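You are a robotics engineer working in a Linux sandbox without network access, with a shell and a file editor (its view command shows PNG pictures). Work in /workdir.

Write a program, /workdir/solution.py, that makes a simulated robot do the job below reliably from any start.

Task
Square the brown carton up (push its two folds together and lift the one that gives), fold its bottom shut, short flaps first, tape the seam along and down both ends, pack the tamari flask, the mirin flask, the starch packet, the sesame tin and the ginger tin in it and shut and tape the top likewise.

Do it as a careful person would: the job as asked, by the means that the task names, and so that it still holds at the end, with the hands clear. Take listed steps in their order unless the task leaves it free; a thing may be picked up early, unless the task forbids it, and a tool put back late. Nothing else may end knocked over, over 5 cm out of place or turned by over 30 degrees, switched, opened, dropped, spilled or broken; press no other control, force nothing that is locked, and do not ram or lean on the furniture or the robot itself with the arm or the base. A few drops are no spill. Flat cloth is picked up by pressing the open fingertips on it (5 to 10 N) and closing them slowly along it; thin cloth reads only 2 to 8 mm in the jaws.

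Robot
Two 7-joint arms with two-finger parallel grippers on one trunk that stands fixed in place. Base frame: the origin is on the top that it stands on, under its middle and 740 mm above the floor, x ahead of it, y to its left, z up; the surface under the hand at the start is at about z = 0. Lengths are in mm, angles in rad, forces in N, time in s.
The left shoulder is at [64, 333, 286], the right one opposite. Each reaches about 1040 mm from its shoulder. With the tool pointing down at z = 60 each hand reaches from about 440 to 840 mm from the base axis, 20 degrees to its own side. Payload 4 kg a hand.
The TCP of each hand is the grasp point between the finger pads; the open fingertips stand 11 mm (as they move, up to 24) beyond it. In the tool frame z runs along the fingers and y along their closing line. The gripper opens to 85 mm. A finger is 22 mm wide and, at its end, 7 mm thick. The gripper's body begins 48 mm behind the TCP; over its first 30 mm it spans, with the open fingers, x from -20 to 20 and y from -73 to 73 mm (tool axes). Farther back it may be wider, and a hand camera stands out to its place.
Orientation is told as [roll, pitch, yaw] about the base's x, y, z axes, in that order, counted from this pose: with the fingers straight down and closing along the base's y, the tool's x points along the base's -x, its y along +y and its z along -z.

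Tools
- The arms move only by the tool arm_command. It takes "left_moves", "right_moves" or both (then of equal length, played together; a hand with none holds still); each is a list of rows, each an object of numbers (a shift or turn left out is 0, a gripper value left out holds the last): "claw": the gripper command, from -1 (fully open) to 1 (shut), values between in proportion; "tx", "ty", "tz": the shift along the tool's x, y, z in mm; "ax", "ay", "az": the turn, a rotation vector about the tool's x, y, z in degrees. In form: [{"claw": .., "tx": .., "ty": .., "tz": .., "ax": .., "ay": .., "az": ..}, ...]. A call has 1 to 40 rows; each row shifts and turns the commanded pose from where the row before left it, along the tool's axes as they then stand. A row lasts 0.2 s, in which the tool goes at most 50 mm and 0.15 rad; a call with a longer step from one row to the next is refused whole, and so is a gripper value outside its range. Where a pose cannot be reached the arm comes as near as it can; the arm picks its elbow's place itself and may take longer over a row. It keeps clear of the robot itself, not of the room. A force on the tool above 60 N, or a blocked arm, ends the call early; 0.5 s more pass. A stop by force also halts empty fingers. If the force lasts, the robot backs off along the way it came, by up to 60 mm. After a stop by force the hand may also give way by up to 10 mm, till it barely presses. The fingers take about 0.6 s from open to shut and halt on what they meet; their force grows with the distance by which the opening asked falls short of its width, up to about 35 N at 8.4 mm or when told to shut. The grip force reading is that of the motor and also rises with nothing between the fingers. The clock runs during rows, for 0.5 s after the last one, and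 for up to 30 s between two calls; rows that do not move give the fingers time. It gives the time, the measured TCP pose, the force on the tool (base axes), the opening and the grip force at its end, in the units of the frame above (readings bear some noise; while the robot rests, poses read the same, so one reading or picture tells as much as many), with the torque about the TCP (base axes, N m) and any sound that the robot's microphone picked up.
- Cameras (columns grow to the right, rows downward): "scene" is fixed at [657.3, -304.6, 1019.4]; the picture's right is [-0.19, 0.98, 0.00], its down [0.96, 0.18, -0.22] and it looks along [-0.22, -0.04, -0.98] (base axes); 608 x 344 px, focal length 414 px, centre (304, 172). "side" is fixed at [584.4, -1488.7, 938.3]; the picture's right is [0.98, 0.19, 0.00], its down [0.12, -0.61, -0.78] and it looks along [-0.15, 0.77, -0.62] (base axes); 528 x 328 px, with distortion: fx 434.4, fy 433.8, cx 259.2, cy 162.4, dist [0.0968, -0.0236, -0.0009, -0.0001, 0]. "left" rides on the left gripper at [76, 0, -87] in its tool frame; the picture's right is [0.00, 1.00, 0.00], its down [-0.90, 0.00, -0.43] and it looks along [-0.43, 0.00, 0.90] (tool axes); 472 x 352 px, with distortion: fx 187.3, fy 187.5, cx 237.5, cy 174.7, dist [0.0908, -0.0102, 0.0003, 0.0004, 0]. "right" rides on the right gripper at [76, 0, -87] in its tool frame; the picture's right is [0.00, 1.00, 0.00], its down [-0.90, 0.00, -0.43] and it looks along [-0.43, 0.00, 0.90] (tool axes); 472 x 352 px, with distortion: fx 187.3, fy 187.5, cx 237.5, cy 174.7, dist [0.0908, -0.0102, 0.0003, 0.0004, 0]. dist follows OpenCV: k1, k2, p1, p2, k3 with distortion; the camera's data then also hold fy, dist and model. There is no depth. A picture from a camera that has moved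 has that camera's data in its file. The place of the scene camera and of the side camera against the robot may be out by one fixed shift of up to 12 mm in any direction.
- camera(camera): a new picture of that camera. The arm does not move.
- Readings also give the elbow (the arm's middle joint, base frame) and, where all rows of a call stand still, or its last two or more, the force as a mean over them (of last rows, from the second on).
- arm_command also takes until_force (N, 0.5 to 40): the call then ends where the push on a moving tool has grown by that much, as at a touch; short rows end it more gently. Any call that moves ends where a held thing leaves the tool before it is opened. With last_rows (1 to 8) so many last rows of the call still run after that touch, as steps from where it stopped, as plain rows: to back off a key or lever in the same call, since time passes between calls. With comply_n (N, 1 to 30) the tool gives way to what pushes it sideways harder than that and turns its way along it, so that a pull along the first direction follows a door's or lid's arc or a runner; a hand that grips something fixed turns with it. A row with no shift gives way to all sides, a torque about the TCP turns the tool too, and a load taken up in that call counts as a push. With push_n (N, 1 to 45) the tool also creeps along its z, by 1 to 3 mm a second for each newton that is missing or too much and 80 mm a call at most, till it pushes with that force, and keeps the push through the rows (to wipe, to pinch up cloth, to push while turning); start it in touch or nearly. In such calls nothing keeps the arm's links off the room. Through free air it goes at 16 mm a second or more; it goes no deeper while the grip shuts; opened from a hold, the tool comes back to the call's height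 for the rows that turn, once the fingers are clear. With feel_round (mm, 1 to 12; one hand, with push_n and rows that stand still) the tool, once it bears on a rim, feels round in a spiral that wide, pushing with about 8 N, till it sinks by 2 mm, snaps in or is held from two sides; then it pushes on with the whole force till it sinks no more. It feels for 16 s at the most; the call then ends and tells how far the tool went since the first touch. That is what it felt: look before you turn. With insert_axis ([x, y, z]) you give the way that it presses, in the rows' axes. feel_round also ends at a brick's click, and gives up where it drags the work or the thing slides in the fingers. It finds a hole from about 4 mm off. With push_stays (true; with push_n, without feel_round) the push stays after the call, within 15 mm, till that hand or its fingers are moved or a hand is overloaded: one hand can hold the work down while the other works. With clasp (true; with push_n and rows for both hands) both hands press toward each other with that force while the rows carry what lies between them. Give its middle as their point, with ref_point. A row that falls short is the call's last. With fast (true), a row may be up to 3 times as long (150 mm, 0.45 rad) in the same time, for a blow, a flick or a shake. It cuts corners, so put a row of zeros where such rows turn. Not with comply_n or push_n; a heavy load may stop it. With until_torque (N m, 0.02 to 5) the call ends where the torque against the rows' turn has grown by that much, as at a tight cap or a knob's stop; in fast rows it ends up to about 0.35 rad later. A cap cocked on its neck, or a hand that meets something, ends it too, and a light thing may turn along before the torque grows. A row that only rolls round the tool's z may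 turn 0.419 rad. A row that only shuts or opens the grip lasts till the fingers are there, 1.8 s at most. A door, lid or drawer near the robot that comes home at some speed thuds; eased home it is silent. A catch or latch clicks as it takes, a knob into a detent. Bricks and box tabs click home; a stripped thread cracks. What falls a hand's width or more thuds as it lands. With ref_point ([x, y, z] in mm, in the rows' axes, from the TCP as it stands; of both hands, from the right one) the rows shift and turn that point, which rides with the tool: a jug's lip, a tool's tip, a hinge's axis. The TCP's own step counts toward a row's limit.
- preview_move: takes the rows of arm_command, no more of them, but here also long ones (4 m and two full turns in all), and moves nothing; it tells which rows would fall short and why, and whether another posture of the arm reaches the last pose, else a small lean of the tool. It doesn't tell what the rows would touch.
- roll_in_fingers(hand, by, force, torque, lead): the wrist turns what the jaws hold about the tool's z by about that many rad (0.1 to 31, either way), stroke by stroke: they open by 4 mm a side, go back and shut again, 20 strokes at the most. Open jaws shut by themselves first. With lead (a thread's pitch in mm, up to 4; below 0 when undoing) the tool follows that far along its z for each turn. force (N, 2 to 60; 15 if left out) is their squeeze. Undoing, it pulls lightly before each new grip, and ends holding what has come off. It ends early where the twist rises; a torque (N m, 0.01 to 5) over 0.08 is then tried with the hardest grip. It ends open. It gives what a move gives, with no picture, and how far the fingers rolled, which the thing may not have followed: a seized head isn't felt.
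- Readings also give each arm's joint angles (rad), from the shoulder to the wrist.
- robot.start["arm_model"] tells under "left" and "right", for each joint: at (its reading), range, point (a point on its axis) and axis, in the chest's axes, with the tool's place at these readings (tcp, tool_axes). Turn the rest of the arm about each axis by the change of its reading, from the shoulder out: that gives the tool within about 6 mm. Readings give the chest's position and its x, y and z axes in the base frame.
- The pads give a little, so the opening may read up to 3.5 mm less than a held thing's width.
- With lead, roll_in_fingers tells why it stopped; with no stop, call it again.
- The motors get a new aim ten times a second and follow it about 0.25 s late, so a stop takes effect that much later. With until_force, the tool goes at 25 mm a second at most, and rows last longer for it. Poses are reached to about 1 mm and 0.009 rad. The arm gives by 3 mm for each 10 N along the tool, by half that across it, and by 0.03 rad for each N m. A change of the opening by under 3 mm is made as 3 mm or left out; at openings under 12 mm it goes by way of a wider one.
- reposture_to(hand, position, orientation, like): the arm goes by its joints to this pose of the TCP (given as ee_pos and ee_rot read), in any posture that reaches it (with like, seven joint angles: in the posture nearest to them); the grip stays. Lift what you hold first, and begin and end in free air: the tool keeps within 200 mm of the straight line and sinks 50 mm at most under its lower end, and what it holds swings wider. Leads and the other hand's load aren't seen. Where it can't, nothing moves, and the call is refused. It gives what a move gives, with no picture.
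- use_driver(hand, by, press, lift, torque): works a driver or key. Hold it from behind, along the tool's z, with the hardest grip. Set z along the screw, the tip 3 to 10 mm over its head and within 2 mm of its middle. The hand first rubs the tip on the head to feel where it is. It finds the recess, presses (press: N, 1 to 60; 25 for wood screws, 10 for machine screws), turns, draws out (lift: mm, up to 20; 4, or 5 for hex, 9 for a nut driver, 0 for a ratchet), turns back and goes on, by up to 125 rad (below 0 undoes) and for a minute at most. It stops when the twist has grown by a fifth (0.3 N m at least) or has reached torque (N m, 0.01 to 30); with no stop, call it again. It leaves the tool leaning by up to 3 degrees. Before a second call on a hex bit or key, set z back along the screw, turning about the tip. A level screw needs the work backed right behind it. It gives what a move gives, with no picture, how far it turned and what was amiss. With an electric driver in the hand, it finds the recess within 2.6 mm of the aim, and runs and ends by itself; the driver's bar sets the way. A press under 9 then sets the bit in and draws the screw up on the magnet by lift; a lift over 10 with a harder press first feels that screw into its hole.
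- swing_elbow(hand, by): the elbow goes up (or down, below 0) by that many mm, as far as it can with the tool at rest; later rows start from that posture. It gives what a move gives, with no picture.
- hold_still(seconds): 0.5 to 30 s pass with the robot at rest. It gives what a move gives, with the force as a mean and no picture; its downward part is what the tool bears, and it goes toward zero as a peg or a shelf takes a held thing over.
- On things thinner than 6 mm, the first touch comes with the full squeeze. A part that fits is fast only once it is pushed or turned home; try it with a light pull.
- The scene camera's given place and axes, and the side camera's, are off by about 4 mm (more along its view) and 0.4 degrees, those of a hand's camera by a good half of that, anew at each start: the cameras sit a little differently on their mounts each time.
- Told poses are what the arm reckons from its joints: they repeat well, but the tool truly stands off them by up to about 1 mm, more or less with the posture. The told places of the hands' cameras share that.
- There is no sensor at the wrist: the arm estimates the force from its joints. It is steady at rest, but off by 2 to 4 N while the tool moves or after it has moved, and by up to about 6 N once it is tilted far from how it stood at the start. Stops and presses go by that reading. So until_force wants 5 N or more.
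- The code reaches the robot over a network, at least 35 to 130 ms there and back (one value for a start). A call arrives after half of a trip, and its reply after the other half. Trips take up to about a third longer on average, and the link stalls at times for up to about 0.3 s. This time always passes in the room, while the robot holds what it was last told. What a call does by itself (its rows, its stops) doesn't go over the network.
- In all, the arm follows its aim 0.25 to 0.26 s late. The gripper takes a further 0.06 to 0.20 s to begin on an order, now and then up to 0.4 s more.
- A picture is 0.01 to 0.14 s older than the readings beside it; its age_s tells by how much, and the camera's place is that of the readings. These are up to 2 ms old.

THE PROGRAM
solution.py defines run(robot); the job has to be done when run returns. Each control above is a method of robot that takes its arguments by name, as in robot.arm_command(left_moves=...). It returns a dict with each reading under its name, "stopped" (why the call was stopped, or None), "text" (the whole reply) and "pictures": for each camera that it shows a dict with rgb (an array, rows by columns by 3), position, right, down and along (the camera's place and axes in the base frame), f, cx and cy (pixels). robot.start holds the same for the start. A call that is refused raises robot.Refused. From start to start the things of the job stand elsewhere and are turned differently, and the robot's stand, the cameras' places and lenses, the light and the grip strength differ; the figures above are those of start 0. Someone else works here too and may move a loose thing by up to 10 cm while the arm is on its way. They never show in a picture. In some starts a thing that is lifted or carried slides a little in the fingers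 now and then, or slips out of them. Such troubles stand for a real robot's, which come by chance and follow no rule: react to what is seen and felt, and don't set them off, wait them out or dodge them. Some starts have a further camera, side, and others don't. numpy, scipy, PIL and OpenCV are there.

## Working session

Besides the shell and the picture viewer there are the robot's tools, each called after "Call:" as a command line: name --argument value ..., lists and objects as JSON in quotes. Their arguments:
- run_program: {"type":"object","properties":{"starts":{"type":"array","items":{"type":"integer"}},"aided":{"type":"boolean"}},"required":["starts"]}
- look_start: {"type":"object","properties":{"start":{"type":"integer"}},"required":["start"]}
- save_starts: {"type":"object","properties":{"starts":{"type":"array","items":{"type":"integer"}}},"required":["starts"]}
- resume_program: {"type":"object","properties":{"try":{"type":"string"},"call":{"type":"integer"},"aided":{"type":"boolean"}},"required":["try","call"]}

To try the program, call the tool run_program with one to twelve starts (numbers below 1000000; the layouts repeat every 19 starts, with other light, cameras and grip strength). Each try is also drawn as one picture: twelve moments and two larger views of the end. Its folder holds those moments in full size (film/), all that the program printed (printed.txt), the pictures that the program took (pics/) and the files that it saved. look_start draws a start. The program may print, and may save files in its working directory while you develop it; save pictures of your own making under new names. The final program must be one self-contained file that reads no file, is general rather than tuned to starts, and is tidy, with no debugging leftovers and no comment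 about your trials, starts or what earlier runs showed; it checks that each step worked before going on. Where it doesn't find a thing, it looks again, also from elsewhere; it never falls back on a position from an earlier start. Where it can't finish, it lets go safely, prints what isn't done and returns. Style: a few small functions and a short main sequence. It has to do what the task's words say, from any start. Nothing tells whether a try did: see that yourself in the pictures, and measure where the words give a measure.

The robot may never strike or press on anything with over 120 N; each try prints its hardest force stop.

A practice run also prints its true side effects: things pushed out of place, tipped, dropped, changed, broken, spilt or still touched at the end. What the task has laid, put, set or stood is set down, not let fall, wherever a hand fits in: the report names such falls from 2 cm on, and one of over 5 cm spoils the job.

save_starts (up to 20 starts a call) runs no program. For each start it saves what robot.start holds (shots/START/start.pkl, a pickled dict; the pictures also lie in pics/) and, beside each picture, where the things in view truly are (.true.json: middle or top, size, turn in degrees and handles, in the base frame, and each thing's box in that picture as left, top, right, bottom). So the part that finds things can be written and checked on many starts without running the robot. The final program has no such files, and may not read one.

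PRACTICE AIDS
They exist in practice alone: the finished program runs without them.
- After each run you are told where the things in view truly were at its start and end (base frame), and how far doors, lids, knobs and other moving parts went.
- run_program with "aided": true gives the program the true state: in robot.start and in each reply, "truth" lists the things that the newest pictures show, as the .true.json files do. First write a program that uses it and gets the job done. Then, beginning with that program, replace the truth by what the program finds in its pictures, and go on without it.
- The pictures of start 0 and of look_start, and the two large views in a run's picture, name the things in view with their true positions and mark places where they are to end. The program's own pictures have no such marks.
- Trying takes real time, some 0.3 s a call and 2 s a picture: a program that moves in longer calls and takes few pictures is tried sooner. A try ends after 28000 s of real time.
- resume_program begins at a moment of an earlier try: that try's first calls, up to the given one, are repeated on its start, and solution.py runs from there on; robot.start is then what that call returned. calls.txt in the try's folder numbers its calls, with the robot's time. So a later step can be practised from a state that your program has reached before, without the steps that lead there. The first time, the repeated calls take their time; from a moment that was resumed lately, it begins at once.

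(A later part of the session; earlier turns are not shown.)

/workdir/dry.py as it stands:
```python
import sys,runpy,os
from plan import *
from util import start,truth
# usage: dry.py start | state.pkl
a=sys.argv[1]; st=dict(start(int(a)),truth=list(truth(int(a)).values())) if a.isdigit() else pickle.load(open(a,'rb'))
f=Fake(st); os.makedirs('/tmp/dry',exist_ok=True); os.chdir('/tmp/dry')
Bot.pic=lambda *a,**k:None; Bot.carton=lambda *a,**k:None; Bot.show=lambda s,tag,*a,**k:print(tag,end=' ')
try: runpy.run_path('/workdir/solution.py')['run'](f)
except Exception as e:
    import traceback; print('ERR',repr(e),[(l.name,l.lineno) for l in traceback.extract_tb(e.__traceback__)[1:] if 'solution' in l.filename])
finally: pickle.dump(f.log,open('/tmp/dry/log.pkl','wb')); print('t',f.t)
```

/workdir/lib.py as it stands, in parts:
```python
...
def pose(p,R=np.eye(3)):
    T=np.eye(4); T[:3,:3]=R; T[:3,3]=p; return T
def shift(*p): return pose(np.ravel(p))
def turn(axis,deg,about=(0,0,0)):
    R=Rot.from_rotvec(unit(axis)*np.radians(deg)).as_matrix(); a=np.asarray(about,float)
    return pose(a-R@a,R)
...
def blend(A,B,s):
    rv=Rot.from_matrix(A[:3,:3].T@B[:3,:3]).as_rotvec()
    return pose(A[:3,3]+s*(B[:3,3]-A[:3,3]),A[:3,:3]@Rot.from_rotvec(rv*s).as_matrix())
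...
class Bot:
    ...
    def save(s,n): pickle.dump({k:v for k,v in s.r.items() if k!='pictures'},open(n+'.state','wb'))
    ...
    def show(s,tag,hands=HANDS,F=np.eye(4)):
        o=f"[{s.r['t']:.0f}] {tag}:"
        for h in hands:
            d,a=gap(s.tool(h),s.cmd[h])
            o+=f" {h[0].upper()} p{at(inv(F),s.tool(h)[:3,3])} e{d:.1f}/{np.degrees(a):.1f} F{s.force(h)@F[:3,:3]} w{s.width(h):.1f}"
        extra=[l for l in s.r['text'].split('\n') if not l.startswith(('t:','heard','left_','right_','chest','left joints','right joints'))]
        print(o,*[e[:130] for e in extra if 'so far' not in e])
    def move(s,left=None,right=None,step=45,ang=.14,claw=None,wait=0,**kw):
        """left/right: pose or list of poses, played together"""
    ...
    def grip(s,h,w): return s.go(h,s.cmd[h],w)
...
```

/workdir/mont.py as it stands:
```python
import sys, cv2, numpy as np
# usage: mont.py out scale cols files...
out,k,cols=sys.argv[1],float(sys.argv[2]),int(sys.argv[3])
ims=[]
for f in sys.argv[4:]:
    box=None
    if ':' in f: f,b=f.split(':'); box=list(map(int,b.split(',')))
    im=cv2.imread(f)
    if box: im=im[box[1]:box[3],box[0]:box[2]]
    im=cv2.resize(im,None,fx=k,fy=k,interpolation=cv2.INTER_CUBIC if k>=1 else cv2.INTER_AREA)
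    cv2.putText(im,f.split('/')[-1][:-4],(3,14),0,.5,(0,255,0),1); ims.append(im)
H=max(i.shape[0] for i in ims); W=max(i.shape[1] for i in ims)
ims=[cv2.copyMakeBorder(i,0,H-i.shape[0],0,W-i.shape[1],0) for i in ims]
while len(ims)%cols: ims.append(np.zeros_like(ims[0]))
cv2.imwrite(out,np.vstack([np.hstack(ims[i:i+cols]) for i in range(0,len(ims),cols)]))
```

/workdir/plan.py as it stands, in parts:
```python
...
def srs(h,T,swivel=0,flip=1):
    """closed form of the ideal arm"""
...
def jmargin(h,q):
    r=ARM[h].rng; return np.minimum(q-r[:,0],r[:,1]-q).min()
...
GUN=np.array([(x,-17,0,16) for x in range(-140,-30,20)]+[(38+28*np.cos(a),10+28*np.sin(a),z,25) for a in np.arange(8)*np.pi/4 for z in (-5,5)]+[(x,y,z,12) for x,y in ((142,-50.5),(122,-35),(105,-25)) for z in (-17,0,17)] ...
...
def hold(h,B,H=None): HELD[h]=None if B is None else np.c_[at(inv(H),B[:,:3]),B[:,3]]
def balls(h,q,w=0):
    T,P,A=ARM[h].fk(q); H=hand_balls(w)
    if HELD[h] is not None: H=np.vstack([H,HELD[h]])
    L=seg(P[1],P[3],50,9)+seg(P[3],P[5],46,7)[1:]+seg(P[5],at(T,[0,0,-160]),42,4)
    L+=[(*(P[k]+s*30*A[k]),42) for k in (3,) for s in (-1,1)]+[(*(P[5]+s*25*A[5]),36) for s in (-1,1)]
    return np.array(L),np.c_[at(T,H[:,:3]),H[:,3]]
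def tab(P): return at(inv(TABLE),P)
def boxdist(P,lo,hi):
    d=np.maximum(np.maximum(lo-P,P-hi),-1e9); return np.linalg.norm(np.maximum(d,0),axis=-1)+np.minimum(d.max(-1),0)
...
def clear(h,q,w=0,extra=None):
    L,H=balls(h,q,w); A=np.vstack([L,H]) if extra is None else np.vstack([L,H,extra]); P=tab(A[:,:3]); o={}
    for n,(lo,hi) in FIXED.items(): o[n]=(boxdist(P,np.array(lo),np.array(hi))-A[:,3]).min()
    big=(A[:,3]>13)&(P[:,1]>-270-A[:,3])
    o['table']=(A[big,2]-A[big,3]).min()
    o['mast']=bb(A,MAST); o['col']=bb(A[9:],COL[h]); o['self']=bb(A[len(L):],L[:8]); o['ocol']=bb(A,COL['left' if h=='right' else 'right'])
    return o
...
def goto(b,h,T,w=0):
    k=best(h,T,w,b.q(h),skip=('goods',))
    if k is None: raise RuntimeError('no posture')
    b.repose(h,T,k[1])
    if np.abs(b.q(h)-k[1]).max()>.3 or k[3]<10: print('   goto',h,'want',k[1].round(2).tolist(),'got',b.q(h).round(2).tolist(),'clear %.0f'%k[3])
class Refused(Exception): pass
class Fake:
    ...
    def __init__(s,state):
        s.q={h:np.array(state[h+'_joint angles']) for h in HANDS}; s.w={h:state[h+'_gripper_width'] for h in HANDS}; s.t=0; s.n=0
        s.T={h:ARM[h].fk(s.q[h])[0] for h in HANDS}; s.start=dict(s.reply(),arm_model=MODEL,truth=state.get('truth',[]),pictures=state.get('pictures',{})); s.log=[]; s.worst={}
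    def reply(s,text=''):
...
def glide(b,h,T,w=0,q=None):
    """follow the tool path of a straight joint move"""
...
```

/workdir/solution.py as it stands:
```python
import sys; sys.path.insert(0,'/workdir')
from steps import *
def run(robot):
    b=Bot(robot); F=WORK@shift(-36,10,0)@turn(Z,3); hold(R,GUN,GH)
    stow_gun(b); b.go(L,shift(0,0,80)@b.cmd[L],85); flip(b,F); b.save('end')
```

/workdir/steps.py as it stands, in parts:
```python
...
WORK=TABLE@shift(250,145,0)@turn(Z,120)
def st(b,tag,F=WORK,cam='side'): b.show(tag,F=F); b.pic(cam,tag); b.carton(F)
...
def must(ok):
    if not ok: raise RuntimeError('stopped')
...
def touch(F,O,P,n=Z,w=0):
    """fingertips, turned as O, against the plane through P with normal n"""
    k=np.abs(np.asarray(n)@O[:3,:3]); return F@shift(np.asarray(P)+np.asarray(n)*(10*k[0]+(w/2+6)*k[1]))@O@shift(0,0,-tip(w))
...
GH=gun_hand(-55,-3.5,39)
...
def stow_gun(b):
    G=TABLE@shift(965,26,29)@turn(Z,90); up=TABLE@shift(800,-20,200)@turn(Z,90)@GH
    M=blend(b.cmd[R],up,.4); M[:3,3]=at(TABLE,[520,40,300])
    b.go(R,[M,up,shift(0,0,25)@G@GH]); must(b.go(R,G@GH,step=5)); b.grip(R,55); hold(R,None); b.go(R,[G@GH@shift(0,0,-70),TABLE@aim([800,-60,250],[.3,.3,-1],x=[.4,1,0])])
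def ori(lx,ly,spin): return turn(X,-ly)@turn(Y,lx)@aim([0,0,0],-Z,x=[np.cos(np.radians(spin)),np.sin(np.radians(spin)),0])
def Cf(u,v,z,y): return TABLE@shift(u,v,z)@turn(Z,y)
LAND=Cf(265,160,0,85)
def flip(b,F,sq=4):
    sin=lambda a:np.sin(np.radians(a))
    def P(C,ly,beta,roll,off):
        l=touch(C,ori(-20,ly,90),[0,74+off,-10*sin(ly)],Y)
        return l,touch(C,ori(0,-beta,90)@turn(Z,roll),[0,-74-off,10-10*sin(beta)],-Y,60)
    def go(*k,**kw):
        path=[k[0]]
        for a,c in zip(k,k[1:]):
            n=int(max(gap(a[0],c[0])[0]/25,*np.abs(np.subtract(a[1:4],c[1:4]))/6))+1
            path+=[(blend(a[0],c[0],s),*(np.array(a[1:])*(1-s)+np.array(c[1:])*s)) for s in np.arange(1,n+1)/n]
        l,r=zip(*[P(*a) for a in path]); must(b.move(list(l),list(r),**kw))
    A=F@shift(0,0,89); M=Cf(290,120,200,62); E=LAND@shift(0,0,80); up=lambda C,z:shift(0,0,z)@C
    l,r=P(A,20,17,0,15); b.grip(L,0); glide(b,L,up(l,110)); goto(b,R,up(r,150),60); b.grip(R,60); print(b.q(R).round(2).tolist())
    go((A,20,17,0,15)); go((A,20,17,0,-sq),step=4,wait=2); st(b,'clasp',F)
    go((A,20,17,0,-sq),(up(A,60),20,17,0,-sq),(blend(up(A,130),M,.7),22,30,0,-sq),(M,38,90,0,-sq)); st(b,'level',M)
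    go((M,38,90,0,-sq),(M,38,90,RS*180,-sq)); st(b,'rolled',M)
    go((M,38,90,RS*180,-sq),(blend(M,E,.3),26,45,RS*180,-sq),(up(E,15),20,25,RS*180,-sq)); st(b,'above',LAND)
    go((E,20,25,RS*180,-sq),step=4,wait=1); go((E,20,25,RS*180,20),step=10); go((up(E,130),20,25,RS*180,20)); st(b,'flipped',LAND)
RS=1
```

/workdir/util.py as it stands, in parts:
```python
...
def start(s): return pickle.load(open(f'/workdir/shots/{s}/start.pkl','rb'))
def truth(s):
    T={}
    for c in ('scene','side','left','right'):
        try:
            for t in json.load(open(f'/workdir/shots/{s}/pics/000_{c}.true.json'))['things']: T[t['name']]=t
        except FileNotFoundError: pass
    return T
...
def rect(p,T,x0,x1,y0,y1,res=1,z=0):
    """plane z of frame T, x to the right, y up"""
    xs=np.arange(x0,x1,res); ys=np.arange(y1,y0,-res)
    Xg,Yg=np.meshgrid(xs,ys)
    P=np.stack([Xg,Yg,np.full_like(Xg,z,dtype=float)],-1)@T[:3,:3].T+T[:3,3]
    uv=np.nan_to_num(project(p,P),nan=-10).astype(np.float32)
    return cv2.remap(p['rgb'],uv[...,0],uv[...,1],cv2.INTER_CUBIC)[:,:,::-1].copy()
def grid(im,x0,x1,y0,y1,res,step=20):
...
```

```bash
cd /workdir; python - <<'E'
s=open('steps.py').read()
s=s[:s.index('def flip')]+'''def flip(b,F,sq=4):
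    sin=lambda a:np.sin(np.radians(a))
    def P(C,ly,beta,roll,off):
        l=touch(C,ori(-20,ly,90),[0,74+off,-10*sin(ly)],Y)
        return l,touch(C@turn(Y,roll),ori(0,-beta,90),[0,-74-off,np.sign(90-beta)*10*(1-sin(beta))],-Y,60)
    def go(*k,**kw):
        path=[k[0]]
        for a,c in zip(k,k[1:]):
            n=int(max(gap(a[0],c[0])[0]/25,*np.abs(np.subtract(a[1:4],c[1:4]))/5))+1
            path+=[(blend(a[0],c[0],s),*(np.array(a[1:])*(1-s)+np.array(c[1:])*s)) for s in np.arange(1,n+1)/n]
        l,r=zip(*[P(*a) for a in path]); must(b.move(list(l),list(r),**kw))
    A=F@shift(0,0,89); M=Cf(295,110,205,68); E=LAND@shift(0,0,80); up=lambda C,z:shift(0,0,z)@C
    l,r=P(A,20,17,0,15); b.grip(L,0); glide(b,L,up(l,110)); goto(b,R,up(r,150),60); b.grip(R,60); print(b.q(R).round(2).tolist())
    go((A,20,17,0,15)); go((A,20,17,0,-sq),step=4,wait=2); st(b,'clasp',F)
    go((A,20,17,0,-sq),(up(A,60),20,17,0,-sq),(blend(up(A,110),M,.7),22,30,0,-sq),(M,34,65,RS*25,-sq)); st(b,'level',M); print(b.q(R).round(2).tolist())
    go((M,34,65,RS*25,-sq),(M,34,90,RS*90,-sq),(M,34,115,RS*155,-sq)); st(b,'rolled',M); print(b.q(R).round(2).tolist())
    go((M,34,115,RS*155,-sq),(blend(M,E,.3),26,140,RS*180,-sq),(up(E,15),20,155,RS*180,-sq)); st(b,'above',LAND); print(b.q(R).round(2).tolist())
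    go((E,20,155,RS*180,-sq),step=4,wait=1); go((E,20,155,RS*180,20),step=10); go((up(E,130),20,155,RS*180,20)); st(b,'flipped',LAND)
RS=1
'''
open('steps.py','w').write(s)
E
python dry.py runs/048_start3/end.state 2>&1 | grep -v -e Warn -e q0=;  sed -i 's/^RS=1/RS=-1/' steps.py;  python dry.py runs/048_start3/end.state 2>&1 | grep -v -e Warn -e q0=
```

```text
   ! 0 r.joint 6 [-1.3, 0.81, -1.5, 1.63, -0.04, 1.98, -0.22]; r.leaflet 14; r.table 24
   ! 1 r.leaflet 20; r.table -1
   ! 2 r.leaflet 20; r.table -1
[0.44, 0.34, 0.0, 1.63, -0.18, 1.41, 2.55]
clasp level [-0.13, 0.73, 0.21, 1.88, -0.69, 1.69, 2.43]
   ! 12 r.joint 7 [-0.11, 1.04, 0.52, 2.03, -0.87, 1.97, 1.51]
rolled [0.18, 0.84, 0.98, 2.18, -0.9, 1.93, 0.63]
   ! 13 r.joint 12 [0.18, 0.84, 0.98, 2.18, -0.9, 1.93, 0.63]
above [1.03, 0.88, 1.3, 2.03, -1.05, 1.52, -0.1]
   ! 14 l.cups 25
   ! 15 l.cups 23; r.leaflet 23
flipped t 36.399999999999984
   ! 0 r.joint 6 [-1.3, 0.81, -1.5, 1.63, -0.04, 1.98, -0.22]; r.leaflet 14; r.table 24
   ! 1 r.leaflet 20; r.table -1
   ! 2 r.leaflet 20; r.table -1
[0.44, 0.34, 0.0, 1.63, -0.18, 1.41, 2.55]
clasp    ! 11 r.joint 6 [-0.96, 0.76, -0.67, 2.14, -0.59, 1.13, 3.0]
level [-0.96, 0.76, -0.67, 2.14, -0.59, 1.13, 3.0]
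   ! 12 r.joint 3 [-0.88, 2.17, -2.13, 1.81, 0.64, 1.61, 3.02]; r.goods -51; r.table -10
SHORT [[1.28, 0.18, -0.23, 2.27, 1.22, 0.6, 1.68], [-0.4, 2.17, -2.88, 1.91, 0.87, 2.01, 3.02]]
ERR RuntimeError('short') [('run', 5)]
t 29.999999999999957
```

```bash
cd /workdir; sed -i 's/^RS=-1/RS=1/' steps.py; cat > solution.py <<'E'
import sys; sys.path.insert(0,'/workdir')
from steps import *
def run(robot):
    b=Bot(robot); F=WORK@shift(-36,10,0)@turn(Z,3); hold(R,GUN,GH)
    stow_gun(b); b.go(L,shift(0,0,80)@b.cmd[L],85); st(b,'stowed'); flip(b,F); b.save('end')
E
```

```text
(no output)
```

Call:
resume_program --try "048_start3" --call 112 --aided true

```text
start 3: the program ran to its end; ended at 263 s after 23 calls; force stops 0; side effects: none; picture: runs/049_start3/film.png
truly, at the start (base frame, mm): brown carton middle [422.0, -502.0, 2.0], turned -53.0 degrees; tamari flask middle [211.0, -491.0, 17.0], turned -105.0 degrees; brown carton inside top [389.0, -527.0, 74.0], turned -53.0 degrees; mirin flask middle [281.0, -375.0, 17.0], turned -45.0 degrees; starch packet middle [331.0, -287.0, 18.0], turned 30.0 degrees; sesame tin middle [398.0, -211.0, 19.0], turned -22.0 degrees; ginger tin middle [503.0, -323.0, 20.0], turned -163.0 degrees; brown carton left wall middle [404.0, -478.0, 8.0], turned to 2.0 degrees (shut 90.0, open 0.0); brown carton left bottom flap middle [340.0, -526.0, 8.0], turned to 0.0 degrees (shut 90.0, open 0.0); brown carton left top flap middle [468.0, -430.0, 8.0], turned to 0.0 degrees (shut 90.0, open 0.0); brown carton front bottom flap middle [355.0, -552.0, 2.0], turned to 0.0 degrees (shut 90.0, open 0.0); brown carton front top flap middle [490.0, -452.0, 2.0], turned to 0.0 degrees (shut 90.0, open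 0.0); brown carton back wall middle [506.0, -614.0, 11.0], turned to 178.0 degrees (shut 90.0, open 0.0); brown carton back bottom flap middle [439.0, -664.0, 11.0], turned to 0.0 degrees (shut 90.0, open 0.0); brown carton back top flap middle [573.0, -564.0, 11.0], turned to 0.0 degrees (shut 90.0, open 0.0); brown carton right wall middle [524.0, -639.0, 4.0], turned to 2.0 degrees (shut 90.0, open 0.0)
truly, at the end (base frame, mm): brown carton middle [252.0, -21.0, 50.0], turned 40.0 degrees; tamari flask middle [211.0, -491.0, 17.0], turned -105.0 degrees; brown carton inside top [298.0, -76.0, 8.0], turned 40.0 degrees; mirin flask middle [281.0, -375.0, 17.0], turned -45.0 degrees; starch packet middle [331.0, -287.0, 18.0], turned 30.0 degrees; sesame tin middle [398.0, -211.0, 19.0], turned -22.0 degrees; ginger tin middle [503.0, -323.0, 20.0], turned -163.0 degrees; brown carton front top flap middle [252.0, -22.0, 134.0], turned to 0.4 degrees (shut 90.0, open 0.0); brown carton back top flap middle [347.0, -129.0, 134.0], turned to 0.8 degrees (shut 90.0, open 0.0); brown carton left top flap middle [222.0, -141.0, 130.0], turned to 0.0 degrees (shut 90.0, open 0.0); brown carton right top flap middle [378.0, -10.0, 130.0], turned to 0.2 degrees (shut 90.0, open 0.0); brown carton back wall middle [347.0, -129.0, 50.0], turned to 91.6 degrees (shut 90.0, open 0.0); brown carton left wall middle [222.0, -141.0, 50.0], turned to 88.4 degrees (shut 90.0, open 0.0); brown carton right wall middle [378.0, -10.0, 50.0], turned to 88.4 degrees (shut 90.0, open 0.0); brown carton front bottom flap middle [275.0, -49.0, 2.0], turned to 90.3 degrees (shut 90.0, open 0.0); brown carton back bottom flap middle [325.0, -102.0, 2.0], turned to 90.2 degrees (shut 90.0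, open 0.0)
truly, parts that move: brown carton left wall turns from 90 (shut) to 0 (open) degrees: 2 at the start, 2 to 88.4 on the way, 88.4 at the end; brown carton left bottom flap turns from 90 (shut) to 0 (open) degrees: 0 at the start, 0 to 90 on the way, 89.9 at the end; brown carton left top flap turns from 90 (shut) to 0 (open) degrees: 0 at the start, 0 to 0 on the way, 0 at the end; brown carton front bottom flap turns from 90 (shut) to 0 (open) degrees: 0 at the start, 0 to 90.3 on the way, 90.3 at the end; brown carton front top flap turns from 90 (shut) to 0 (open) degrees: 0 at the start, -0.1 to 0.4 on the way, 0.4 at the end; brown carton back wall turns from 90 (shut) to 0 (open) degrees: 178 at the start, 91.6 to 178 on the way, 91.6 at the end; brown carton back bottom flap turns from 90 (shut) to 0 (open) degrees: 0 at the start, 0 to 90.3 on the way, 90.2 at the end; brown carton back top flap turns from 90 (shut) to 0 (open) degrees: 0 at the start, 0 to 1.2 on the way, 0.8 at the end
[230] stowed: L p[  7.5  15.9 256.4] e5.9/0.3 F[ 0.1 -0.3  0.2] w85.2 R p[-451.8 -374.5  251.2] e1.6/0.5 F[-0.9 -0.5 -0.7] w54.8
   carton [-41.9  80.2 119. ] [200.0, 96.0, 4.0] yaw -102.0 tilt 90  bbf=90 btf=1 bw=92 fbf=90 ftf=0 lbf=90 lw=88 rbf=90 rw=88
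[0.41, 0.35, -0.04, 1.62, -0.17, 1.41, 2.53]
[245] clasp: L p[ -9.3  91.7 101.8] e6.3/0.6 F[-0.9  5.   2.2] w0.0 R p[  0.2 -88.6 113.5] e3.7/0.5 F[-0.3 -7.   0.1] w60.0
   carton [ -2.7  72.4 119. ] [200.0, 96.0, 4.0] yaw -102.0 tilt 90  bbf=90 btf=1 bw=92 fbf=90 ftf=0 lbf=90 lw=88 rbf=90 rw=88
[249] level: L p[-9.2 94.9  5.8] e7.8/0.4 F[-1.6  6.7  1. ] w0.0 R p[  4.6 -94.9   7.7] e4.3/0.7 F[ 1.6 -8.9  0.8] w60.8
   carton [11.7 72.  24. ] [200.0, 96.0, 4.0] yaw -158.0 tilt 88  bbf=90 btf=1 bw=92 fbf=90 ftf=0 lbf=90 lw=88 rbf=90 rw=88
[-0.17, 0.72, 0.17, 1.87, -0.68, 1.67, 2.41]
[256] rolled: L p[-7.1 95.   6.2] e7.4/0.6 F[0.7 5.7 0. ] w0.0 R p[ -4.4 -94.6   7.6] e3.9/0.4 F[ 0.  -7.9 -0.3] w60.8
   carton [ 19.6  67.5 -34. ] [200.0, 96.0, 4.0] yaw 26.0 tilt 84  bbf=90 btf=1 bw=92 fbf=90 ftf=0 lbf=90 lw=88 rbf=90 rtf=0
[-0.08, 0.69, 0.57, 2.16, -0.88, 1.68, 0.43]
[259] above: L p[ -8.   90.8 107.1] e6.3/0.7 F[0.2 5.3 1.7] w0.0 R p[ -0.  -91.  118.5] e4.4/0.6 F[ 1.2 -7.7  2.6] w60.4
   carton [ 0.2 68.  55. ] [200.0, 96.0, 4.0] yaw 40.0 tilt 84  bbf=90 btf=1 bw=92 fbf=90 ftf=0 ltf=0 lw=88 rbf=90 rtf=0 rw=88
[0.7, 0.58, 0.67, 2.01, -0.78, 1.11, -0.42]
[263] flipped: L p[ -8.6 111.9 223. ] e4.6/0.4 F[ 0.2 -0.8  1.9] w0.0 R p[  -0.9 -111.   232.4] e1.0/0.1 F[ 1.  -2.4 -0.2] w60.0
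   carton [-2.9 72.  50. ] [200.0, 96.0, 4.0] yaw 40.0 tilt 90  bbf=90 btf=1 bw=92 fbf=90 ftf=0 lbf=90 ltf=0 lw=88 rtf=0 rw=88
```

```bash
cd /workdir; python mont.py v/m.png 1 3 runs/049_start3/{clasp,level,rolled,above,flipped}.png; ls runs/049_start3/; tail -3 runs/049_start3/calls.txt | cut -c1-150
```

```text
above.pkl
above.png
calls.txt
clasp.pkl
clasp.png
end.state
film
film.png
flipped.pkl
flipped.png
level.pkl
level.png
paths.log
pics
printed.txt
rolled.pkl
rolled.png
solution.py
start.state
stowed.pkl
stowed.png
133 261.6 s arm_command
134 263.0 s arm_command
135 263.1 s camera
```

View /workdir/runs/049_start3/film.png

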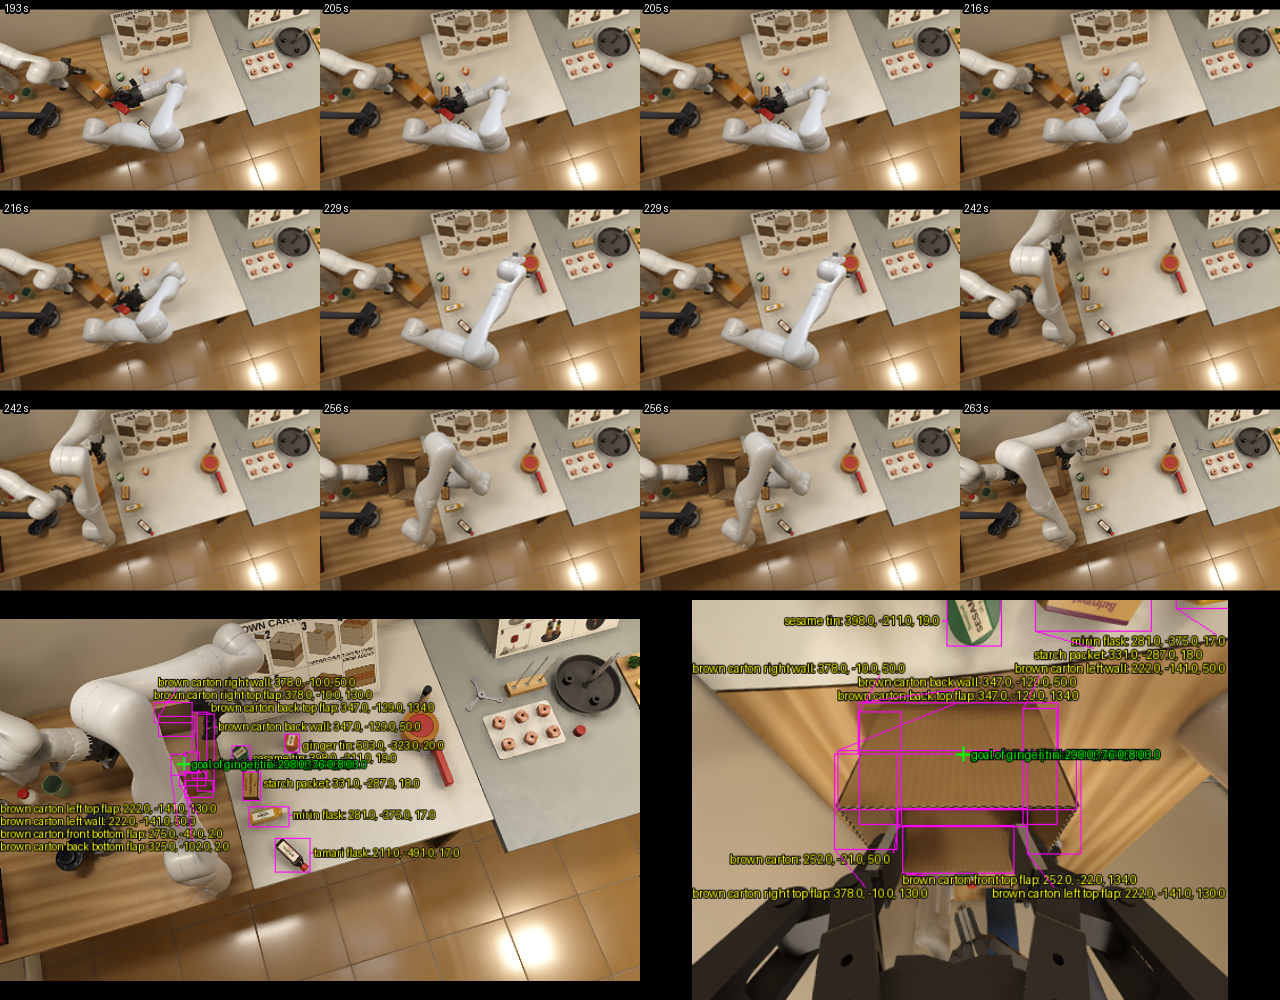

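```bash
cd /workdir; cat > t4.py <<'E'
from steps import *
from util import *
N=['tamari flask','mirin flask','starch packet','sesame tin','ginger tin']
for s in range(19):
    t=truth(s); o=''
    for n in N:
        if n not in t: o+='        ?           '; continue
        p=tab(t[n]['centre']); o+=f" ({p[0]:4.0f},{p[1]:4.0f},{(t[n]['yaw']+45+180)%360-180:4.0f}) r{np.hypot(p[0]-276,p[1]+191):3.0f}"
    print(f'{s:2d}',o)
print([t[n] for n in N])
E
python t4.py
```

```text
 0  ( 530,-151,  88) r257 ( 429, -75,-111) r192 ( 514, 141,-157) r408 ( 544,  54, 101) r363 ( 511, -44,-114) r277
 1  ( 496,-102,-159) r238 ( 500,  26,-161) r312 ( 641, 111,-102) r474 ( 520, 127,-107) r401 ( 532,-189, 113) r256
 2  ( 624,-150, -21) r350 ( 513, -67, 160) r267 ( 651, -44,-177) r402 ( 540,  32,-146) r345 ( 732,  45,-164) r513
 3  ( 496,-198, -60) r220 ( 464, -66,   0) r225 ( 437,  31,  75) r274 ( 431, 132,  23) r358 ( 584, 127,-118) r443
 4  ( 527, -88, 156) r271 ( 653, 105,-161) r479 ( 424, 162, -41) r383 ( 470,  33,  -3) r297 ( 544,  78,  -2) r380
 5  ( 546,-177,  13) r270 ( 521,  71, -87) r359 ( 526, -30,-174) r298 ( 446, 132, -95) r365 ( 458,  42,-155) r296
 6  ( 542,-187,  20) r266 ( 530, -72, 112) r281 ( 524, 128, -18) r404 ( 431, -32, -34) r222 ( 551,  30, 141) r353
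 7  ( 505,-184,   3) r229 ( 505,-109,  -4) r243 ( 503, -29,   5) r279 ( 540, 145,-159) r427 ( 658,  71, 164) r463
 8  ( 613,-211,   7) r338 ( 612,-108,  -4) r346 ( 663,  35,  -6) r449 ( 571,   3,  14) r353 ( 608, 110,-106) r448
 9  ( 459,-192,  41) r183 ( 392, 119, 175) r331 ( 471, -34,  70) r250 ( 494, 150,-112) r404 ( 465,  52, -93) r308
10  ( 626,-190, -11) r350 ( 612,-120, -11) r344 ( 600,   4,-118) r378 ( 517,  36,-179) r331 ( 648, 134, 110) r494
11  ( 521,-203,-127) r245 ( 520, -29, 152) r293 ( 656,  25,-180) r437 ( 645, -88, 113) r383 ( 644, 142,  25) r497
12  ( 542,-204,   5) r267 ( 561,  10,  40) r349 ( 448, -80,-129) r204 ( 424,  99,  70) r326 ( 598, 137,  84) r460
13  ( 497,-220, 170) r223 ( 505,-126, -22) r238 ( 429,   0,-148) r244 ( 545, -36, -99) r311 ( 569, 106,-177) r417
14  ( 540,-207,  24) r264 ( 505,-109,  -4) r243 ( 503, -29,   5) r279 ( 541, 158,  80) r438 ( 472, 125, 103) r372
15  ( 549,-219,  -1) r274 ( 724, 113, -16) r542 ( 645, -83, -80) r384 ( 657,  26,-173) r438 ( 570,-130, 149) r300
16  ( 426,-173,-169) r151 ( 508, -95,  -8) r251 ( 516,  -3, -14) r305 ( 418, -12,   0) r228 ( 628,  65,  32) r435
17  ( 584,-180, 128) r308 ( 713, 117,  58) r535 ( 589,  -9,-122) r362 ( 498,  31, 162) r314 ( 629, 145,-104) r487
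18  ( 460,-124,-165) r195 ( 419, 120,  82) r342 ( 494,  11, 173) r297 ( 588, -72,-119) r334 ( 543,  86, 124) r385
[{'name': 'tamari flask', 'centre': [237.0, -413.0, 17.0], 'size': [108.0, 33.0, 33.0], 'yaw': 150.0, 'tilt': 0, 'foot_top_z': [0.0, 33.0], 'box': [243, -4, 282, 35]}, {'name': 'mirin flask', 'centre': [381.0, -211.0, 17.0], 'size': [108.0, 33.0, 33.0], 'yaw': 37.0, 'tilt': 0, 'foot_top_z': [0.0, 33.0], 'box': [371, 59, 429, 134]}, {'name': 'starch packet', 'centre': [357.0, -341.0, 18.0], 'size': [75.0, 45.0, 36.0], 'yaw': 128.0, 'tilt': 0, 'foot_top_z': [0.0, 36.0], 'box': [284, 51, 355, 118]}, {'name': 'sesame tin', 'centre': [365.0, -467.0, 19.0], 'size': [45.0, 45.0, 38.0], 'yaw': -164.0, 'tilt': 0, 'foot_top_z': [0.0, 38.0], 'box': [217, 77, 248, 112]}, {'name': 'ginger tin', 'centre': [445.0, -323.0, 20.0], 'size': [43.0, 43.0, 40.0], 'yaw': 79.0, 'tilt': 0, 'foot_top_z': [0.0, 40.0], 'box': [301, 129, 336, 160]}]
```

```bash
cd /workdir; cat > t5.py <<'E'
from steps import *
from util import *
ims=[]
for s in range(19):
    p=start(s)['pictures']['scene']
    im=grid(rect(p,TABLE,-60,200,60,300,1,z=40),-60,200,60,300,1,40); cv2.putText(im,str(s),(220,230),0,.6,(0,0,255),2); ims.append(im)
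ims.append(ims[0]*0)
cv2.imwrite('v/m.png',np.vstack([np.hstack(ims[i:i+5]) for i in range(0,20,5)]))
E
python t5.py
```

```text
(no output)
```

View /workdir/v/m.png

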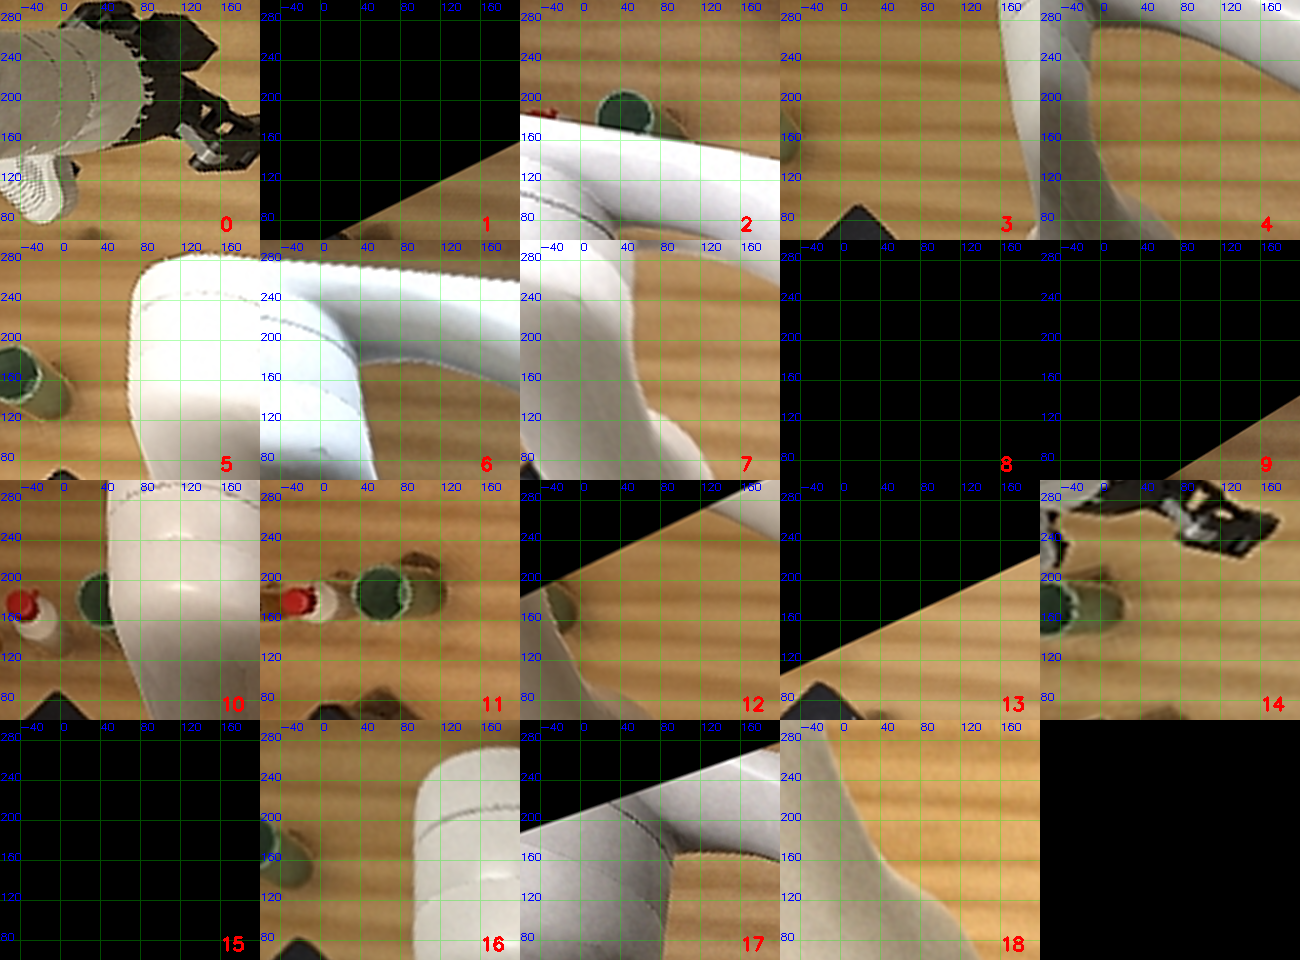

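```bash
cd /workdir; cat >> steps.py <<'E'
def box_frame(b,near,cam='side'):
    if not b.real: return near
    b.pic(cam); t=b.truth['brown carton inside']; assert 'brown carton inside' in b.fresh
    y0=np.degrees(np.arctan2(near[1,0],near[0,0])); y=y0+(t['yaw']-y0+90)%180-90
    F=pose([*t['top'][:2],0])@turn(Z,y); print('   box off',at(inv(near),F[:3,3]),round(y-y0,1)); return F
def shove(b,F,G):
    P=lambda F,z:(touch(F,ori(0,0,90),[102,0,z]),touch(F,ori(0,0,90),[-102,0,z]))
    l,r=P(F,200); b.move(b.cmd[L],b.cmd[R],claw={L:40,R:40}); glide(b,L,l,40); glide(b,R,r,40)
    must(b.move(*P(F,130),step=20)); b.move(*P(F,130),claw={L:0,R:0},wait=3); b.show('pinched',F=F)
    l,r=zip(*[P(blend(F,G,s),132) for s in np.linspace(0,1,8)]); must(b.move(list(l),list(r),step=12,wait=2)); b.show('shoved',F=G)
    b.move(*P(G,130),claw={L:25,R:25},wait=2); b.move(*P(G,200))
def splay_pose(F,side,a,r,face,off=0):
    s,c=np.sin(np.radians(a)),np.cos(np.radians(a)); n=face*np.array([0,side*c,-s])
    return touch(F,ori(-12*side,12*side,0 if side<0 else 180),np.array([0,side*(72+r*s),98+r*c])+(2+off)*n,n)
def splay(b,F):
    P=lambda *k:[splay_pose(F,s,*k) for s in (1,-1)]
    b.move(b.cmd[L],b.cmd[R],claw={L:0,R:0}); l,r=P(0,110,-1,6); glide(b,R,shift(TABLE[:3,0]*150)@r); glide(b,L,l); b.go(R,r)
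    l,r=zip(*[P(0,52,-1,6)]+[P(a,52,-1) for a in range(0,106,7)]); must(b.move(list(l),list(r),step=12,wait=5)); st(b,'splayed',F)
    l,r=zip(*[P(a,52,-1) for a in range(91,34,-14)]+[P(35,130,-1)]); must(b.move(list(l),list(r),step=20)); st(b,'rest',F)
def unsplay(b,F,a0=62):
    def P(a,off=0,up=0):
        s,c=np.sin(np.radians(a)),np.cos(np.radians(a))
        return [touch(F,ori(-12*k,12*k,0 if k<0 else 180),[0,k*(72+72*s+2+off),98+72*c-18+up],k*Y) for k in (1,-1)]
    b.move(b.cmd[L],b.cmd[R],claw={L:0,R:0}); l,r=P(a0,14,90); glide(b,R,r); glide(b,L,l)
    l,r=zip(*[P(a0,14)]+[P(a) for a in np.linspace(a0,0,10)]); must(b.move(list(l),list(r),step=12,wait=3)); st(b,'unsplay',F)
    l,r=zip(P(0,15),P(0,15,60)); must(b.move(list(l),list(r))); st(b,'unsplayed',F)
GOODS={'starch packet':(75,45,36),'tamari flask':(108,33,33),'mirin flask':(108,33,33),'sesame tin':(45,45,38),'ginger tin':(43,43,40)}
def grasp_for(b,name,things,F):
    l,w,h=GOODS[name]; o=[]; C=things[name]
    for yaw in range(0,360,180 if l>w else 30):
        for pitch in (0,8,-8,16,-16,24,-24):
            T=C@turn(Z,yaw)@shift(0,0,h-18)@turn(Y,pitch)@aim([0,0,tip(w)],-Z,x=X); q=srs(R,T)
            if q is None: continue
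            c=clear(R,q,w+20); c.pop('goods'); c.pop('table'); A=np.vstack(balls(R,q,w+20))
            for n,G in things.items():
                if n!=name: s=np.array(GOODS[n]); c[n]=(boxdist(at(inv(G),A[:,:3]),-s*[.5,.5,0],s*[.5,.5,1])-A[:,3]).min()+15
            c['box']=(boxdist(at(inv(F),A[:,:3]),np.array([-104,-136,0]),np.array([104,136,145]))-A[:,3]).min()+10
            c['joint']=jmargin(R,q)*200; m=min(c.values())
            o.append((abs(pitch)/8+max(0,25-m)/3+abs(q[6])*.1,pitch,m,T,q))
    k=min(o,key=lambda a:a[0]); print('  grasp',name,'pitch',k[1],'clear %.0f'%k[2],k[4].round(2).tolist()); return k[1],k[3],k[4]
def put(b,F,name,x,y,floor):
    l,w,h=GOODS[name]; T=F@aim([x,y,floor+h-18+tip(w)],-Z,x=Y); up=T.copy(); up[2,3]=250
    glide(b,R,up,w); must(b.go(R,shift(0,0,20)@T,step=25)); must(b.go(R,T,step=5,wait=2)); b.show('put '+name,[R],F); b.grip(R,w+8); b.go(R,shift(0,0,50)@T,step=15)
def nudge(b,F,side,x0,x1,y):
    P=lambda x,z,lean:touch(F,ori(-side*lean,0,90),[side*x,y,z],-side*X)
    b.go(R,P(x0,70,0),0,wait=2); must(b.go(R,[P(x0,24,0),P(x1,20,max(0,x1-25)/2)],step=6,wait=2)); b.show('nudged',[R],F); b.go(R,[P(x1-15,24,max(0,x1-25)/2),P(x0,70,0)],step=15)
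def pack(b,F):
    if b.real: b.pic('scene'); b.pic('side'); tr=b.truth
    else:
        from util import truth; tr=truth(3)
    things={n:pose([*tr[n]['centre'][:2],0])@turn(Z,tr[n]['yaw']) for n in GOODS}
    glide(b,L,TABLE@aim([40,300,400],-Z,x=Y))
    for name,x,y,floor,face in (('starch packet',-20,-8,8,-53),('tamari flask',22,-8,8,65),('mirin flask',22,-8,8,31),('sesame tin',-11,-38,4,0),('ginger tin',-11,12,4,0)):
        l,w,h=GOODS[name]; pitch,T,q=grasp_for(b,name,things,F)
        b.grip(R,w+20); glide(b,R,shift(0,0,200)@T,w); b.go(R,T@shift(0,0,-50)); must(b.go(R,T,step=15)); b.grip(R,0); b.show('held',[R]); b.go(R,shift(0,0,210)@T); b.show('lifted',[R]); things.pop(name)
        put(b,F,name,x,y,floor)
        if face: nudge(b,F,np.sign(face),abs(x)-w/2-8,abs(face),y)
        b.go(R,F@aim([0,-8,250],-Z,x=Y)); b.pic(R,name.split()[0]); print('   ',[(n,at(inv(F),b.truth[n]['centre']),b.truth[n].get('tilt')) for n in GOODS if n not in things and n in b.truth])
E
cat > solution.py <<'E'
import sys; sys.path.insert(0,'/workdir')
from steps import *
def run(robot):
    b=Bot(robot); PACK=Cf(220,160,0,85)
    shove(b,box_frame(b,LAND),PACK); F=box_frame(b,PACK); splay(b,F); F=box_frame(b,PACK); pack(b,F); F=box_frame(b,PACK); unsplay(b,F); shove(b,box_frame(b,PACK),WORK); st(b,'back'); b.save('end')
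E
python dry.py runs/049_start3/end.state 2>&1 | grep -v -e Warn -e q0=
```

```text
   ! 3 r.arms 9
   ! 4 r.joint 20 [1.04, 0.11, 0.2, 2.33, -0.03, 0.7, 1.45]
   ! 5 r.joint 20 [1.04, 0.11, 0.2, 2.33, -0.03, 0.7, 1.45]
pinched    ! 6 r.joint 20 [1.04, 0.11, 0.2, 2.33, -0.03, 0.71, 1.45]
shoved    ! 7 r.joint 22 [1.15, 0.13, 0.13, 2.31, -0.03, 0.7, 1.27]
   ! 10 r.arms -5; r.leaflet2 15
   glide right want [0.28, 0.45, 0.0, 1.57, -0.1, 1.4, 0.47] got [0.65, 0.49, 0.56, 1.59, -0.31, 1.44, 0.7]
   ! 13 r.leaflet2 20
   ! 14 l.joint 17 [1.51, 0.31, 0.09, 2.36, 0.59, 0.49, 0.46]; r.leaflet2 14; l.cups 13
splayed    ! 15 l.cups 21; l.joint 19 [1.5, 0.27, 0.06, 2.34, 0.55, 0.54, 0.51]; r.leaflet2 14
rest   grasp starch packet pitch 0 clear 24 [0.16, 0.5, -0.0, 2.41, 0.0, 0.23, 0.37]
   glide right want [0.15, 0.01, 0.0, 2.09, 0.0, 1.04, 0.37] got [0.81, -0.01, 0.66, 2.11, 0.01, 1.04, 0.37]
   ! 19 r.joint 15 [0.6, 0.37, 0.56, 2.38, -0.42, 0.49, 0.83]
   ! 20 r.goods -20; r.joint 11 [0.41, 0.51, 0.34, 2.42, -0.63, 0.29, 1.02]
   ! 21 r.goods -24; r.joint 11 [0.41, 0.51, 0.34, 2.42, -0.63, 0.29, 1.02]
held    ! 22 r.goods 15; r.joint 15 [0.59, 0.39, 0.56, 2.39, -0.48, 0.46, 0.89]
lifted    glide right want [0.93, 0.13, 0.0, 1.92, -0.0, 1.1, 1.34] got [1.31, 0.13, 0.43, 1.93, -0.06, 1.1, 1.41]
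put starch packet nudged     [('starch packet', array([-109.5, -227.4,   18. ]), 0)]
  grasp tamari flask pitch 16 clear 26 [-1.1, 0.56, -0.0, 2.4, -0.45, 0.43, -0.3]
   glide right want [-1.1, 0.04, 0.0, 2.11, -0.2, 1.21, -0.64] got [0.32, 0.23, 1.67, 2.14, -0.36, 1.31, -0.3]
   ! 34 r.joint 17 [-0.38, 0.6, 1.06, 2.36, -0.8, 0.95, 0.22]; r.goods 22
   ! 35 r.goods -25; r.joint 11 [-0.46, 0.72, 0.91, 2.42, -1.02, 0.84, 0.4]
   ! 36 r.goods -24; r.joint 11 [-0.46, 0.72, 0.91, 2.42, -1.02, 0.84, 0.4]
held    ! 37 r.goods 12; r.joint 14 [-0.36, 0.59, 1.03, 2.39, -0.83, 0.91, 0.22]
lifted    glide right want [0.91, 0.22, 0.0, 1.8, -0.0, 1.12, 1.36] got [1.21, 0.22, 0.38, 1.81, -0.09, 1.12, 1.46]
put tamari flask    ! 45 r.joint 19 [1.02, 0.57, 0.09, 2.34, -0.36, -0.12, 1.68]
nudged    ! 46 r.joint 15 [1.03, 0.55, 0.08, 2.38, -0.37, -0.14, 1.67]
    [('starch packet', array([-109.5, -227.4,   18. ]), 0), ('tamari flask', array([-332.5, -306.5,   17. ]), 0)]
  grasp mirin flask pitch 16 clear 42 [-0.37, 0.58, -0.0, 2.32, -0.23, 0.52, -0.2]
   glide right want [-0.37, 0.1, 0.0, 2.04, -0.12, 1.26, -0.36] got [0.77, 0.21, 1.35, 2.07, -0.27, 1.31, -0.08]
   ! 50 r.goods 22
   ! 51 r.goods -25; r.joint 19 [0.25, 0.73, 0.88, 2.34, -0.87, 0.83, 0.55]
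   ! 52 r.goods -24; r.joint 19 [0.25, 0.73, 0.88, 2.34, -0.87, 0.83, 0.55]
held    ! 53 r.goods 12; r.joint 22 [0.34, 0.62, 0.99, 2.31, -0.72, 0.92, 0.42]
lifted    glide right want [0.91, 0.22, 0.0, 1.8, -0.0, 1.12, 1.36] got [1.27, 0.23, 0.45, 1.81, -0.11, 1.13, 1.49]
put mirin flask nudged     [('starch packet', array([-109.5, -227.4,   18. ]), 0), ('tamari flask', array([-332.5, -306.5,   17. ]), 0), ('mirin flask', array([-204.4, -262.7,   17. ]), 0)]
  grasp sesame tin pitch 8 clear 27 [0.23, 0.56, 0.0, 2.24, -0.41, 0.29, -1.8]
   glide right want [0.23, 0.13, 0.0, 1.95, -0.14, 0.98, -2.11] got [1.35, 0.34, 1.45, 1.98, -0.53, 1.13, -1.63]
   ! 67 r.goods -19
   ! 68 r.goods -25
held    ! 69 r.goods 16
lifted    glide right want [0.84, 0.14, 0.0, 1.91, -0.0, 1.1, 1.43] got [1.2, 0.14, 0.42, 1.92, -0.06, 1.1, 1.51]
put sesame tin     [('starch packet', array([-109.5, -227.4,   18. ]), 0), ('tamari flask', array([-332.5, -306.5,   17. ]), 0), ('mirin flask', array([-204.4, -262.7,   17. ]), 0), ('sesame tin', array([  -9.3, -212.2,   19. ]), 0)]
  grasp ginger tin pitch 8 clear 28 [-0.09, 0.68, 0.0, 1.89, -0.26, 0.57, -1.49]
   glide right want [-0.09, 0.36, 0.0, 1.64, -0.15, 1.13, -1.64] got [0.71, 0.63, 1.32, 1.67, -0.75, 1.41, -1.06]
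   ! 81 r.goods -17
   ! 82 r.goods -24
held    ! 83 r.goods 18
lifted    glide right want [1.79, 0.22, 0.98, 1.9, -0.2, 1.13, 1.53] got [1.33, 0.16, 0.41, 1.89, -0.07, 1.11, 1.37]
put ginger tin     [('starch packet', array([-109.5, -227.4,   18. ]), 0), ('tamari flask', array([-332.5, -306.5,   17. ]), 0), ('mirin flask', array([-204.4, -262.7,   17. ]), 0), ('sesame tin', array([  -9.3, -212.2,   19. ]), 0), ('ginger tin', array([  -0.9, -365.5,   20. ]), 0)]
   glide right want [-0.01, 0.46, -0.56, 1.67, 0.07, 1.33, 0.17] got [0.92, 0.47, 0.81, 1.7, -0.4, 1.42, 0.72]
   ! 93 r.leaflet2 10; l.joint 13 [1.52, 0.19, 0.0, 2.4, 0.54, 0.59, 0.44]; l.cups 1
unsplay unsplayed    ! 96 l.arms 21
   ! 97 l.arms 13
   ! 98 r.arms -13
   glide right want [1.04, -0.01, 0.0, 2.17, 0.0, 0.99, 1.23] got [1.46, -0.02, 0.42, 2.18, 0.01, 0.99, 1.22]
   ! 99 r.joint 21 [1.43, 0.13, 0.44, 2.32, -0.08, 0.7, 1.34]
   ! 100 r.joint 21 [1.43, 0.13, 0.44, 2.32, -0.08, 0.7, 1.34]
pinched    ! 101 r.joint 18 [1.25, 0.09, 0.48, 2.35, -0.07, 0.71, 1.94]; l.joint 4 [1.72, 0.67, 1.27, 1.95, -0.73, 1.09, -3.01]
shoved    ! 102 l.joint 4 [1.71, 0.67, 1.27, 1.95, -0.73, 1.09, -3.01]; r.joint 18 [1.14, 0.11, 0.51, 2.35, -0.08, 0.7, 2.31]
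   ! 103 l.mast 9; l.joint 4 [1.78, 0.67, 1.4, 1.89, -0.71, 1.21, -3.01]
back t 263.39999999999486
```

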